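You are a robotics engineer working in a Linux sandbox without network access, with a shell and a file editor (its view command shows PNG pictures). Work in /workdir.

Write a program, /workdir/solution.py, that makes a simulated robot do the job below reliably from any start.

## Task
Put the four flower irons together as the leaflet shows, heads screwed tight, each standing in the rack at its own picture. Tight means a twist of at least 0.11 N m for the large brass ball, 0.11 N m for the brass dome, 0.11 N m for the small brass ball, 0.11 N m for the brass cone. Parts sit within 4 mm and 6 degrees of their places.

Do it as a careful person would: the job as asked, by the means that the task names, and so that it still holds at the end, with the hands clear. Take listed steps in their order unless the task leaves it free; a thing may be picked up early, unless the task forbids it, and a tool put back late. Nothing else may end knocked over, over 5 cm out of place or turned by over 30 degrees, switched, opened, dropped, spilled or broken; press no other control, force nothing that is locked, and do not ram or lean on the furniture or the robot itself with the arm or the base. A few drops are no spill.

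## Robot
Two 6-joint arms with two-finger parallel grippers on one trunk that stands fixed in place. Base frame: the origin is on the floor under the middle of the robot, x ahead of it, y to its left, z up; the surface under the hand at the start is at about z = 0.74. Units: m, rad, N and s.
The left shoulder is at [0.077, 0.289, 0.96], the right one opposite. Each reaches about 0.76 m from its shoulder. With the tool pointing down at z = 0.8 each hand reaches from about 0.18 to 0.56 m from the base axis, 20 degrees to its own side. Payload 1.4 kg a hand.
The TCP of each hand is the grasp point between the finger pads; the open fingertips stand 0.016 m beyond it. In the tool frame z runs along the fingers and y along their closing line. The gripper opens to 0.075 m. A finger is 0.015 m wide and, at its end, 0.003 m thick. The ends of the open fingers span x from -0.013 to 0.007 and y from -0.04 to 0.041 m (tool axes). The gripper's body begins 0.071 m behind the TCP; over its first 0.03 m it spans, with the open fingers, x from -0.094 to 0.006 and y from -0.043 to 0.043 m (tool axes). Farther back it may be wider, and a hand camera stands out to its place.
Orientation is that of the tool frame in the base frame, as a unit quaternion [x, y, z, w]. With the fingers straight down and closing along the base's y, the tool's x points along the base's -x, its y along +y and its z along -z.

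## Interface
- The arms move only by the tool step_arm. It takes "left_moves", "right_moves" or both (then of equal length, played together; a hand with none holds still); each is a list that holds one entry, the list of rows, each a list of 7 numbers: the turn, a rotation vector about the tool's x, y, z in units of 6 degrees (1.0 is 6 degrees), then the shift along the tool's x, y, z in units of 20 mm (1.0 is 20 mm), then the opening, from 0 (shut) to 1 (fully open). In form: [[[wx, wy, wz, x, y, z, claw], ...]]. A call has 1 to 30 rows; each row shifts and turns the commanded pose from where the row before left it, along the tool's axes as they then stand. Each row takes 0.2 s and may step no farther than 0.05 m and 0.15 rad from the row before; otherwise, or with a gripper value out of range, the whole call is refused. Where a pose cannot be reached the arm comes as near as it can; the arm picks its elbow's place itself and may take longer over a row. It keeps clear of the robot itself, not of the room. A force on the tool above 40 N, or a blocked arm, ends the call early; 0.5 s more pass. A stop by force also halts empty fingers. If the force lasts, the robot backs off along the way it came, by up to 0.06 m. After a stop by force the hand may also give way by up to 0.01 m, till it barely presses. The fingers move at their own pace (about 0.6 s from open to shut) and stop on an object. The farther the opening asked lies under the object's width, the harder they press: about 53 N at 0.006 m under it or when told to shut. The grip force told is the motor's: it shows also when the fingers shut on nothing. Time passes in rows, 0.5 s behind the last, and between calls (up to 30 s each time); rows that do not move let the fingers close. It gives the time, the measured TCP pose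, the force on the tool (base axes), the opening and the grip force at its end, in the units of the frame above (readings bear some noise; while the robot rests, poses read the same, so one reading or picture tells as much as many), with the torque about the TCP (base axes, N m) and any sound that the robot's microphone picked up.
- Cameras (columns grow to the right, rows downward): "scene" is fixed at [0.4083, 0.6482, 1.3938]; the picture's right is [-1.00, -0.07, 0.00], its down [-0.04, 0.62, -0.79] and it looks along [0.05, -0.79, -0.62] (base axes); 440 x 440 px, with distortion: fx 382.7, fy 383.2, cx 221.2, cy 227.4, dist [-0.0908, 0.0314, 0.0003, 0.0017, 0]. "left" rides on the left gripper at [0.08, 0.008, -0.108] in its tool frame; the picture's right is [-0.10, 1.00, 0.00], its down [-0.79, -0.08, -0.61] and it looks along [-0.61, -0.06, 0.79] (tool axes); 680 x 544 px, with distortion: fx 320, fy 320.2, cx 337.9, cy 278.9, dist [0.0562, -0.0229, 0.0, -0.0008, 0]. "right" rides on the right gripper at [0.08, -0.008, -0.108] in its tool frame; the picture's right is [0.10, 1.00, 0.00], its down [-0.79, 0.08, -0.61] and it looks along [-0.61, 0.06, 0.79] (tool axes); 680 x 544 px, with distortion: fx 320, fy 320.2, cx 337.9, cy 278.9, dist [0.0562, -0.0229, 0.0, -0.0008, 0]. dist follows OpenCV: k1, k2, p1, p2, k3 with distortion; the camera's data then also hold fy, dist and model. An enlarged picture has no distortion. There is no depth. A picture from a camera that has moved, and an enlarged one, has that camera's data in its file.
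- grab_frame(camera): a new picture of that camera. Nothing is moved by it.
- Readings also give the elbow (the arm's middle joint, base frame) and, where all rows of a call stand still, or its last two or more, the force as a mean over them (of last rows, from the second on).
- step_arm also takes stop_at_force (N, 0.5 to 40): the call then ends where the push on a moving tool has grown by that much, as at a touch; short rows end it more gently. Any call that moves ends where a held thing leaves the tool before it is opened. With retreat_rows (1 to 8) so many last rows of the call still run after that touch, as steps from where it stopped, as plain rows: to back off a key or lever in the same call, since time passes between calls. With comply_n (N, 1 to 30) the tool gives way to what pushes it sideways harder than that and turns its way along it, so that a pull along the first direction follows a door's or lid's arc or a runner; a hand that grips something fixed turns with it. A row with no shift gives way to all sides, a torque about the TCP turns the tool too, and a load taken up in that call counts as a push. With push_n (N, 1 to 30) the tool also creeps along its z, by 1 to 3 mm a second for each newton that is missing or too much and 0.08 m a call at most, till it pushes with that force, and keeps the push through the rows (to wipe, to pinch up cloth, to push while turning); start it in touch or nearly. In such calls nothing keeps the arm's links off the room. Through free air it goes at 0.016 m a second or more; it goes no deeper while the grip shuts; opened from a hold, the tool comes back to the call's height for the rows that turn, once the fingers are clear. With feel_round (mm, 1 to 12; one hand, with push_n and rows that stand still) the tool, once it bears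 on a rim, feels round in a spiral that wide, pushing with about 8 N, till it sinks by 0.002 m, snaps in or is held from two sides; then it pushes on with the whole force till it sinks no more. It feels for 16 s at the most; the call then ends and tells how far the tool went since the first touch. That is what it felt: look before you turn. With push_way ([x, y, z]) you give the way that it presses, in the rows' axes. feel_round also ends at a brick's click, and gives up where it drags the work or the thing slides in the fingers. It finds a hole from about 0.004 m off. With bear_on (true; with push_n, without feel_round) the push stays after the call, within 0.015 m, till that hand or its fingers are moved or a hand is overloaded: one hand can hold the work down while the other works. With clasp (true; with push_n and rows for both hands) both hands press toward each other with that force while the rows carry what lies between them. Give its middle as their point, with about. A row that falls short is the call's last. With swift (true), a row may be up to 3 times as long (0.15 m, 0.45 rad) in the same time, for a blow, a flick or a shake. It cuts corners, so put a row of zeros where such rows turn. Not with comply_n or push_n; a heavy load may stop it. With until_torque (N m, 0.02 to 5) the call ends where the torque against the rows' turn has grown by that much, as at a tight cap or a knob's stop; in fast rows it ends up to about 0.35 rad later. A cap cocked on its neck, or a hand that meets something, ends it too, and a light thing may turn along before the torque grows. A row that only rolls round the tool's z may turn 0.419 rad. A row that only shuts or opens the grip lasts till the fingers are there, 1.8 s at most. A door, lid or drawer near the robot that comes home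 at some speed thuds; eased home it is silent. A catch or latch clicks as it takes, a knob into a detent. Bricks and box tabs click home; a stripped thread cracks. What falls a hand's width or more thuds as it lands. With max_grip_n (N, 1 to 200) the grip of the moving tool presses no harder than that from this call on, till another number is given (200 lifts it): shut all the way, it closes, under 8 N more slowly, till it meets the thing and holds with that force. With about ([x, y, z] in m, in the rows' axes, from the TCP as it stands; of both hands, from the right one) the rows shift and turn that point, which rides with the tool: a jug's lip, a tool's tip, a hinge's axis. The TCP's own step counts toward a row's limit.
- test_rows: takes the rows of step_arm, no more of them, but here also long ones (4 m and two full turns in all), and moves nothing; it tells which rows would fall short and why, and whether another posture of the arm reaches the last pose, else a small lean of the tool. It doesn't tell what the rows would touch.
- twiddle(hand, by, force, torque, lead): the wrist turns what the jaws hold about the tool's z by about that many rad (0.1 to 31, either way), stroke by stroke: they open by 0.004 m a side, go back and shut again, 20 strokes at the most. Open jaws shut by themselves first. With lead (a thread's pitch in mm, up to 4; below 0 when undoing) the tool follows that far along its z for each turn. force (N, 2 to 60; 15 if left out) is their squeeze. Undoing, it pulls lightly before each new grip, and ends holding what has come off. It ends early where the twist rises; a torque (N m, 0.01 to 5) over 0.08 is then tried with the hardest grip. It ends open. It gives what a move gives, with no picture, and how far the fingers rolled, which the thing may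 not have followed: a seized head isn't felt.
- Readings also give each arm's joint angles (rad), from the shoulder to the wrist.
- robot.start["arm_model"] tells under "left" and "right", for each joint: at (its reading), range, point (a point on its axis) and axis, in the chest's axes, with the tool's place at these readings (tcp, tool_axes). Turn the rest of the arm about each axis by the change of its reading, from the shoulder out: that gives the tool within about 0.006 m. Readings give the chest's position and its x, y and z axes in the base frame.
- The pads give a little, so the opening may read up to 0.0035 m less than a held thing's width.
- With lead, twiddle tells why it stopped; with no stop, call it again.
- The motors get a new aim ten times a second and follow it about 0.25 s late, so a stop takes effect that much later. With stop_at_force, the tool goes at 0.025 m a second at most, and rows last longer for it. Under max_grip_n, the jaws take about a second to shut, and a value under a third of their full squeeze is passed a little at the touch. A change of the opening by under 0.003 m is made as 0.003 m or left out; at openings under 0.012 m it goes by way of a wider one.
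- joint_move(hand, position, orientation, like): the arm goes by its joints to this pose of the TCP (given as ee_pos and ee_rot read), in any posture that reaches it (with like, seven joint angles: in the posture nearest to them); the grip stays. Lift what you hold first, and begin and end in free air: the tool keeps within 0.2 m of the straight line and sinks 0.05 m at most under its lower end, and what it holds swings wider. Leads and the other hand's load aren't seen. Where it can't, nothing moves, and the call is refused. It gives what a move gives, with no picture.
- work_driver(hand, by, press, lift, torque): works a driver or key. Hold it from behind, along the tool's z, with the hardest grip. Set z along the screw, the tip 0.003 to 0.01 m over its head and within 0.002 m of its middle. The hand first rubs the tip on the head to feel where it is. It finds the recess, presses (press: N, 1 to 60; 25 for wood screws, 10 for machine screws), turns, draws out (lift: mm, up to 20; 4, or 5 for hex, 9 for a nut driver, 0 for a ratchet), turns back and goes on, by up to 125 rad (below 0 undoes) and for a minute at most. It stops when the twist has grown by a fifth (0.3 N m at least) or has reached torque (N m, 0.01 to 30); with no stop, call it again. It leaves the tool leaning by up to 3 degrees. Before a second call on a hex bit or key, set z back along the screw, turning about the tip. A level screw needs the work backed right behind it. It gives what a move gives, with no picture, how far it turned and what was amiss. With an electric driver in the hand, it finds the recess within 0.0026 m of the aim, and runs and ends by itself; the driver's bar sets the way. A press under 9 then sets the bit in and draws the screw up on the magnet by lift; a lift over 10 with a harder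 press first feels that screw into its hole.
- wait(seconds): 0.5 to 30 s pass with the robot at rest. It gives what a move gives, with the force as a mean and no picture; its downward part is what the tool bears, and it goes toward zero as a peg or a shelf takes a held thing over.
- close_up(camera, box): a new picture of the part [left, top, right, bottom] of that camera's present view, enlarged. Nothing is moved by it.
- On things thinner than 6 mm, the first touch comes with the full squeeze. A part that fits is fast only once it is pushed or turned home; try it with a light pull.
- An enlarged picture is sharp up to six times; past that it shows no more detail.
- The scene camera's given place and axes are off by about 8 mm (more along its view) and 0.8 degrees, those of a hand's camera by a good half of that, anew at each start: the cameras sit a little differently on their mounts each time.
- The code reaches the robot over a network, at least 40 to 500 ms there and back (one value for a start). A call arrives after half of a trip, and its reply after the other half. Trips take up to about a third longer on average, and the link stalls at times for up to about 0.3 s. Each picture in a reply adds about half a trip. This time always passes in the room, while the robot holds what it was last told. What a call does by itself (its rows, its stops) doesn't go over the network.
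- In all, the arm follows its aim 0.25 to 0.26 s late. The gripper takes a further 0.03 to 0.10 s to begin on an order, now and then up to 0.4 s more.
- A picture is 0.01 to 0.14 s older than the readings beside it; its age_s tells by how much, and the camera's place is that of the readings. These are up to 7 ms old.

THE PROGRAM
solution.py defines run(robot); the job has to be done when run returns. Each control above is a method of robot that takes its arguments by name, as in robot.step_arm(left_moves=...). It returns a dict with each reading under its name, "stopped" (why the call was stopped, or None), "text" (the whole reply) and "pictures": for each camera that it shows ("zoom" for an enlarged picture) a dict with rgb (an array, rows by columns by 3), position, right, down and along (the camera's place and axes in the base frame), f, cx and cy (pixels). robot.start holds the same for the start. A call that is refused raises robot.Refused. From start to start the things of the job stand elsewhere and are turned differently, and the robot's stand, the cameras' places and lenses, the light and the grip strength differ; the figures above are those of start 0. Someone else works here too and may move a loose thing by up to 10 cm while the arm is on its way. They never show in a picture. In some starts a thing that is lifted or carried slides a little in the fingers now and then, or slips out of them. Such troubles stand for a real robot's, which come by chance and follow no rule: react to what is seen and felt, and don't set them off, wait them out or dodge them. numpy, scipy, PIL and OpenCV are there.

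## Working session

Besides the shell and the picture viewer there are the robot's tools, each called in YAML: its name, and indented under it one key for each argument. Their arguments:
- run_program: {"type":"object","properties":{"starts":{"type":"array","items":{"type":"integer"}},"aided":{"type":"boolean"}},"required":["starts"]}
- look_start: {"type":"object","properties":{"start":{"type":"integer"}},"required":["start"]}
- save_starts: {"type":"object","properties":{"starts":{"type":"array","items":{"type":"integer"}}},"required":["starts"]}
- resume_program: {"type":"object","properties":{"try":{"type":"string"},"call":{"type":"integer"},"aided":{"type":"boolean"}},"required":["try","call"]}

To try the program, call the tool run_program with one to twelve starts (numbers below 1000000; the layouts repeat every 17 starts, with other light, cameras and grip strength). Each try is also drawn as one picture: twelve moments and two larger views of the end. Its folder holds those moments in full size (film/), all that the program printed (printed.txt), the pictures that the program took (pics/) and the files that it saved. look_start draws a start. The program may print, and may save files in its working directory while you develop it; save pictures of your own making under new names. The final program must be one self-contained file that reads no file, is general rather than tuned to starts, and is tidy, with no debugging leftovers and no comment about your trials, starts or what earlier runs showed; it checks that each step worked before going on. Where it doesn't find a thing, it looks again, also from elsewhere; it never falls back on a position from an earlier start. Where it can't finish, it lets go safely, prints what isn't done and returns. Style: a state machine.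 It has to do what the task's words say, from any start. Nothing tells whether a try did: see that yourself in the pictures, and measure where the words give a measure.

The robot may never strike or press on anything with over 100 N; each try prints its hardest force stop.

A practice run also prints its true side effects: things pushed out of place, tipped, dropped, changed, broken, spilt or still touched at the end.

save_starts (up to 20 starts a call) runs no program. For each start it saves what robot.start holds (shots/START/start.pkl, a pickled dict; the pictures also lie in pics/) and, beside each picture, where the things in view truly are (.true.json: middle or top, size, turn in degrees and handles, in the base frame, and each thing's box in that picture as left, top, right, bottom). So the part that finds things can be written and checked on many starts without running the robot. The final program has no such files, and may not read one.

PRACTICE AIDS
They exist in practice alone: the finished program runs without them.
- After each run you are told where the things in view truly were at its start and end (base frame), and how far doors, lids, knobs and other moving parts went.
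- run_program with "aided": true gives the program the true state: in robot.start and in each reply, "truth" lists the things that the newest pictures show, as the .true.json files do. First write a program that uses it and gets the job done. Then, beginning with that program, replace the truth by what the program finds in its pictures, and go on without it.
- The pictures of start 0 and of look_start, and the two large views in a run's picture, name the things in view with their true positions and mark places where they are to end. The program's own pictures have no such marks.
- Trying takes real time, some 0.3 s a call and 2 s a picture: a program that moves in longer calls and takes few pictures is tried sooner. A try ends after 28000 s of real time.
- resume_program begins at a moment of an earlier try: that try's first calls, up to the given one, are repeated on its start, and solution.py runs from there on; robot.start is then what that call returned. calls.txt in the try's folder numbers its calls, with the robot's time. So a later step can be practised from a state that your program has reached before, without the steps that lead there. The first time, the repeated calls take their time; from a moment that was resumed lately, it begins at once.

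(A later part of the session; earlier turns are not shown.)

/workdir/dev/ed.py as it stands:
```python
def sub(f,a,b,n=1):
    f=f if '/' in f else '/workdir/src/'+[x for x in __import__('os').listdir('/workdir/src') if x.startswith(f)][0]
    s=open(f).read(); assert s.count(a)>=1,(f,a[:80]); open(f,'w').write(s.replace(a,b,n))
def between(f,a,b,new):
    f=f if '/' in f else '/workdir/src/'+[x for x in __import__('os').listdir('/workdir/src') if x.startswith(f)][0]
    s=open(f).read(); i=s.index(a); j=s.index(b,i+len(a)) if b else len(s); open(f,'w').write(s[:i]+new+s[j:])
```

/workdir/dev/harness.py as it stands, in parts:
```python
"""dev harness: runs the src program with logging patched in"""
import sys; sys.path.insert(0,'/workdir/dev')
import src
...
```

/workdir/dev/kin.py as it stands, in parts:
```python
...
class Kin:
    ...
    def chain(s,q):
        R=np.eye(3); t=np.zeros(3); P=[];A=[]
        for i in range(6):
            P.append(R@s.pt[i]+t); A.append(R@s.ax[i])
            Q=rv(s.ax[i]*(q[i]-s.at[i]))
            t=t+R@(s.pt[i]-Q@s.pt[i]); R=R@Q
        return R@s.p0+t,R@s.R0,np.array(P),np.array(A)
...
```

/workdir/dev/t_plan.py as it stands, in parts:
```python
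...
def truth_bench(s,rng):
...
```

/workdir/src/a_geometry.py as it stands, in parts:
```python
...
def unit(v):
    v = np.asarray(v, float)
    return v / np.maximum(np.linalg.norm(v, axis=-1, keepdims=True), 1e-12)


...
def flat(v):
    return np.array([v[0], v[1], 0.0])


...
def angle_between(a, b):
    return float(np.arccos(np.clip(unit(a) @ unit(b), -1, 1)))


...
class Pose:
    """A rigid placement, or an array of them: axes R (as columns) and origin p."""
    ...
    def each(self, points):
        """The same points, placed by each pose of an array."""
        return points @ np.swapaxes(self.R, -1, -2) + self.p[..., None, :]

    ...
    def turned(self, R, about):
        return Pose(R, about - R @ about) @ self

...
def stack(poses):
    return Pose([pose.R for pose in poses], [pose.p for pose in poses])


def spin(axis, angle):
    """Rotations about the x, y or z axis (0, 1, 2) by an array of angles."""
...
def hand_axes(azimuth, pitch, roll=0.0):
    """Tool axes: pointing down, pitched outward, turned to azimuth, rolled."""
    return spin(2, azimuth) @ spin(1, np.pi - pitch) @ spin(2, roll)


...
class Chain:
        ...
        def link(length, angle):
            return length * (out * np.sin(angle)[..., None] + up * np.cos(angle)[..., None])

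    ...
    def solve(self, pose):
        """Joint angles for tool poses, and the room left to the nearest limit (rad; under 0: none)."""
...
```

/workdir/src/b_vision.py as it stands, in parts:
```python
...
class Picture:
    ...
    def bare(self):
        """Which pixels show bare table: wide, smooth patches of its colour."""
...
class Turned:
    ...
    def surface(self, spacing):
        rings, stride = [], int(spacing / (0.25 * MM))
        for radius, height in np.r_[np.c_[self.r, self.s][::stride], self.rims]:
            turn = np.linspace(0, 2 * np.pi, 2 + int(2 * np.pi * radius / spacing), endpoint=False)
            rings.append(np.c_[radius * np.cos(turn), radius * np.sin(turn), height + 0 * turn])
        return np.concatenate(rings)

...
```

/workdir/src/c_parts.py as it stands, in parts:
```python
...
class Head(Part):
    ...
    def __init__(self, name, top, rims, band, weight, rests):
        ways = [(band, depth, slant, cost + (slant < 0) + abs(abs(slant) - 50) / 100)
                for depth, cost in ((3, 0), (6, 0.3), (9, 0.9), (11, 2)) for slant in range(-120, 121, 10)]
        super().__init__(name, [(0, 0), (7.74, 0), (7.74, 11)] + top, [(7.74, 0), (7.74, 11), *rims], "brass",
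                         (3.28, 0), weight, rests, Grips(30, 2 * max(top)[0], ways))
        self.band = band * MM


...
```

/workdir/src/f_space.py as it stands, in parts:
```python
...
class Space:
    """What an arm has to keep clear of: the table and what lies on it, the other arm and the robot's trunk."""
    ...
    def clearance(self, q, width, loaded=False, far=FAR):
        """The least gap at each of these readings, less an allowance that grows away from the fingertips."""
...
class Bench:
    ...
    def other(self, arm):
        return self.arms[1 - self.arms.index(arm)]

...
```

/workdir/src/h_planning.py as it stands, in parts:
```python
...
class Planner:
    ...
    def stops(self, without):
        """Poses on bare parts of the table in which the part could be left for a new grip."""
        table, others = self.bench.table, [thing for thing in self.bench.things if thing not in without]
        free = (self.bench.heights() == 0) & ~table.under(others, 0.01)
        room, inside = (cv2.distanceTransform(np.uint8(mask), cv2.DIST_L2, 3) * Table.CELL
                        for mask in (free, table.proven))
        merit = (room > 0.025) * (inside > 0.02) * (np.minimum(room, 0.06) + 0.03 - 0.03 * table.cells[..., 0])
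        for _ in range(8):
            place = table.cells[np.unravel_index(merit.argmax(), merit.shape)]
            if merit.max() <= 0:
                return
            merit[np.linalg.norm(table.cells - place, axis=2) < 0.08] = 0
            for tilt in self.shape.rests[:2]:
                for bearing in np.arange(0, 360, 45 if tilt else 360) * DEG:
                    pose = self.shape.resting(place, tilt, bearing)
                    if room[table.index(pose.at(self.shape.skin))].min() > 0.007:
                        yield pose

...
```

```bash
cd /workdir; cat > /tmp/e.py <<'E'
import sys; sys.path.insert(0,'/workdir/dev')
from ed import *
sub('c_',"(11, 2)) for slant in range(-120, 121, 10)]","(11, 2)) for slant in range(-160, 161, 10)]")
sub('h_',"self.shape.rests[:2]:","self.shape.rests[:3]:")
E
python3 /tmp/e.py; cd dev;  (python3 t_plan.py 4 21 38 22 23 > /tmp/p1.txt 2>&1 &) ; cat > t_station.py <<'E'
from t_plan import *
b=truth_bench(5,np.random.default_rng(5))
# self collision of the fingers with the part
for sh,g in [(HANDLE,HANDLE.grips),(GUARD,GUARD.grips)]+[(h,h.grips) for h in HEADS]:
    T=g.tools[:,0]; F=Arm.FINGER+[0,g.width/2,0,0]; B=np.r_[F,F*[1,-1,1,1],Arm.BODY]; tr=cKDTree(sh.surface(1*MM))
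    gap=(tr.query(T.each(B[:,:3]))[0]-B[:,3]).min(1); sl=np.round(np.sign(-T.R[:,2,0]+1e-9)*np.arccos(-T.R[:,2,2])/DEG).astype(int)
    print(sh.name,'collides at',sl[gap<-1*MM])
for holder in b.arms:
  sc=b.other(holder)
  for way in (0,1,4):
    held=IRON_GRIPS.tools[way,0]; res=[]
    for x in (.32,.34,.36,.38):
     for y in (.04,.06,.08,.10,.12):
      for z in (.80,.82):
       for az in (25,30,35,40,45,50):
        A=az*DEG*sc.side; iron=Pose(spin(2,A),[x,y*sc.side,z]); tool=iron@held
        beta=angle_between(tool.axis,-UP); pin=iron.at([0,0,0.06 if way<2 else .05]); lean=iron.turned(rot(iron.R[:,1]*(91*DEG-beta)),pin)
        def top(I,psi,up=0): R=I.R@hand_axes(psi*DEG*sc.side,0); return Pose(R,I.at([0,0,.1375+.0266+up-0.007]))
        r=sc.errors.solve(stack([top(lean,20),top(lean,-80),top(lean,20,-0.014),top(lean,-80,-0.014),top(iron,5),top(iron,-70,.05),top(iron,5,.05)]))[1]
        q,rh=holder.errors.solve(tool); res.append((min(rh,r.min()).round(2),x,y,z,az,rh.round(2),r.round(2)))
    res.sort(key=lambda t:-t[0]); print(holder.name,way,res[0],[t for t in res if t[1:5]==(.34,.08,.8,40)])
E
python3 t_station.py | sed 's/np.float64//g'; sleep 100; cat /tmp/p1.txt
```

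```text
handle collides at []
guard collides at []
large brass ball collides at []
brass dome collides at []
small brass ball collides at []
brass cone collides at []
left 0 ((0.05), 0.32, 0.12, 0.8, 35, (0.64), array([0.12, 0.07, 0.18, 0.13, 0.28, 0.05, 0.08])) [((-0.04), 0.34, 0.08, 0.8, 40, (0.52), array([ 0.13,  0.03,  0.18,  0.09,  0.25, -0.04,  0.04]))]
left 1 ((0.05), 0.32, 0.12, 0.8, 40, (0.72), array([0.13, 0.07, 0.18, 0.13, 0.29, 0.05, 0.09])) [((-0.04), 0.34, 0.08, 0.8, 40, (0.63), array([ 0.09, -0.  ,  0.15,  0.06,  0.25, -0.04,  0.04]))]
left 4 ((0.05), 0.32, 0.12, 0.8, 50, (0.81), array([0.14, 0.07, 0.19, 0.13, 0.29, 0.05, 0.09])) [((-0.12), 0.34, 0.08, 0.8, 40, (0.73), array([-0.  , -0.12,  0.06, -0.05,  0.25, -0.04,  0.04]))]
right 0 ((0.05), 0.32, 0.12, 0.8, 35, (0.64), array([0.12, 0.07, 0.18, 0.13, 0.28, 0.05, 0.08])) [((-0.04), 0.34, 0.08, 0.8, 40, (0.52), array([ 0.13,  0.03,  0.18,  0.09,  0.25, -0.04,  0.04]))]
right 1 ((0.05), 0.32, 0.12, 0.8, 40, (0.72), array([0.13, 0.07, 0.18, 0.13, 0.29, 0.05, 0.09])) [((-0.04), 0.34, 0.08, 0.8, 40, (0.63), array([ 0.1 , -0.  ,  0.15,  0.06,  0.25, -0.04,  0.04]))]
right 4 ((0.05), 0.32, 0.12, 0.8, 50, (0.81), array([0.14, 0.07, 0.2 , 0.13, 0.29, 0.05, 0.09])) [((-0.12), 0.34, 0.08, 0.8, 40, (0.73), array([-0.  , -0.12,  0.06, -0.05,  0.25, -0.04,  0.04]))]
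4 dome 15.0 [r sl+160 d9 r0.64]>stop 24s
21 dome 14.3 [r sl-130 d9 r1.24]>stop 26s | small 6.3 [l sl+90 d11 r0.72]>seat 0s | cone 6.5 [r sl-70 d9 r1.06]>seat 0s
```

```bash
cd /workdir/dev; cat /tmp/p1.txt; cat > t_station.py <<'E'
from t_plan import *
b=truth_bench(5,np.random.default_rng(5)); b.things=[]; b.table.bare[:]=True
holder=b.arms[1]; sc=b.other(holder); print(sc.chain.low/DEG,sc.chain.high/DEG)
held=IRON_GRIPS.tools[1,0]; psis=np.arange(-130,131,10)
for x,y,z,az,t in [(.34,.08,.8,40,0),(.34,.08,.79,55,0),(.34,.08,.79,70,0),(.34,.08,.79,40,10),(.34,.08,.79,55,10),(.36,.06,.79,40,12),(.36,.06,.79,30,15),(.38,.06,.79,40,15),(.36,.04,.79,30,12)]:
    foot=np.array([x,y,z]); to=unit(flat(sc.chain.base-foot)); iron=Pose(rot(np.cross(UP,to)*t*DEG)@spin(2,az*DEG),foot); tool=iron@held
    pin=iron.at([0,0,0.06]); lean=iron.turned(rot(iron.R[:,1]*21*DEG),pin); holder.q,rh=holder.errors.solve(tool); holder.link.readings['right_grip_width']=0.022
    sp=Space(b,sc); print((x,y,z,az,t),'holder',rh.round(2),mm(Space(b,holder,[sc]).clearance(holder.q[None],0.022)),'lean',round(angle_between(lean.axis,UP)/DEG))
    for name,I,up in (('lean',lean,0),('up0',iron,-0.01),('up45',iron,0.045)):
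        T=stack([Pose(I.R@hand_axes(p*DEG,0),I.at([0,0,.1375+.0266+up-0.007])) for p in psis]); q,r=sc.errors.solve(T); c=sp.clearance(q,0.045)
        ok=(r>0.05)&(c>0.008); print('    ',name,psis[ok][[0,-1]] if ok.any() else None,'room',r[[5,9,13,15]].round(2),'gap',mm(c[[5,9,13,15]]))
E
python3 t_station.py | sed 's/np.float64//g'
```

```text
4 dome 15.0 [r sl+160 d9 r0.64]>stop 24s
21 dome 14.3 [r sl-130 d9 r1.24]>stop 26s | small 6.3 [l sl+90 d11 r0.72]>seat 0s | cone 6.5 [r sl-70 d9 r1.06]>seat 0s
38 dome 14.1 [r sl-120 d9 r1.01]>stop 25s | cone 14.1 [r sl+120 d9 r0.27]>stop 22s
[-173.      -88.        2.0002  -88.      -88.0002 -118.0001] [148.0002 118.0001 175.0002  88.      87.9998 118.0001]
(0.34, 0.08, 0.8, 40, 0) holder 0.63 [17.8] lean 21
     lean [-10  50] room [-0.    0.02  0.07  0.1 ] gap [29.8 32.4 44.7 38.2]
     up0 [-10  10] room [0.22 0.24 0.28 0.3 ] gap [-3.8  0.6  5.   4.3]
     up45 [ 0 40] room [-0.01  0.01  0.06  0.08] gap [20.6 18.7 26.4 20.9]
(0.34, 0.08, 0.79, 55, 0) holder 0.56 [47.] lean 21
     lean [-130   40] room [0.19 0.22 0.26 0.28] gap [30.3 32.6 44.4 38. ]
     up0 None room [0.26 0.29 0.33 0.2 ] gap [-3.5 -1.   6.1  5.5]
     up45 [-130   20] room [0.03 0.07 0.12 0.13] gap [20.1 19.2 26.4 20.8]
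(0.34, 0.08, 0.79, 70, 0) holder 0.62 [47.6] lean 21
     lean [-130   20] room [0.34 0.37 0.41 0.21] gap [30.1 32.6 44.4 38.2]
     up0 [-10 -10] room [ 0.27  0.31  0.29 -0.07] gap [-3.1 -1.9  3.7  5.8]
     up45 [-70  10] room [ 0.04  0.09  0.13 -0.07] gap [19.8 19.5 25.9 21. ]
(0.34, 0.08, 0.79, 40, 10) holder 0.54 [15.] lean 21
     lean [-130   60] room [0.32 0.33 0.36 0.38] gap [29.7 32.3 44.6 38.2]
     up0 None room [0.53 0.54 0.57 0.49] gap [-3.7 -0.2  7.   4.4]
     up45 [-130   40] room [0.32 0.34 0.36 0.38] gap [20.3 19.5 26.2 20.8]
(0.34, 0.08, 0.79, 55, 10) holder 0.57 [39.4] lean 24
     lean [-130   40] room [0.45 0.47 0.5  0.51] gap [30.2 32.7 44.4 37.9]
     up0 [-10 -10] room [0.53 0.55 0.58 0.22] gap [-3.4 -1.3  4.2  5.3]
     up45 [-130   20] room [0.32 0.34 0.37 0.23] gap [19.9 19.5 25.9 21.1]
(0.36, 0.06, 0.79, 40, 12) holder 0.5 [23.5] lean 22
     lean [-130   60] room [0.34 0.35 0.39 0.41] gap [29.7 32.3 44.6 38.2]
     up0 None room [0.55 0.57 0.61 0.47] gap [-3.5 -0.4  5.8  4.4]
     up45 [-130   40] room [0.35 0.37 0.4  0.42] gap [20.3 19.4 26.2 20.8]
(0.36, 0.06, 0.79, 30, 15) holder 0.47 [8.] lean 21
     lean [-130   60] room [0.34 0.34 0.37 0.4 ] gap [29.6 32.3 44.5 38. ]
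     up0 None room [0.64 0.64 0.68 0.65] gap [-4.1 -1.6  6.2  4.9]
     up45 [-130   50] room [0.44 0.44 0.47 0.49] gap [20.6 19.4 26.1 20.7]
(0.38, 0.06, 0.79, 40, 15) holder 0.46 [25.] lean 23
     lean [-130   60] room [0.38 0.39 0.43 0.46] gap [29.7 32.3 44.5 38.2]
     up0 [-10 -10] room [0.62 0.63 0.68 0.5 ] gap [-3.3 -0.6  5.   4.4]
     up45 [-130   40] room [0.42 0.44 0.48 0.5 ] gap [20.2 19.4 26.2 20.8]
(0.36, 0.04, 0.79, 30, 12) holder 0.48 [15.] lean 20
     lean [-130   60] room [0.24 0.25 0.29 0.32] gap [29.5 32.2 44.5 38. ]
     up0 [-10 -10] room [0.54 0.55 0.59 0.6 ] gap [-4.1 -1.6  6.1  4.7]
     up45 [-130   50] room [0.34 0.35 0.39 0.41] gap [20.6 19.2 26.2 20.7]
```

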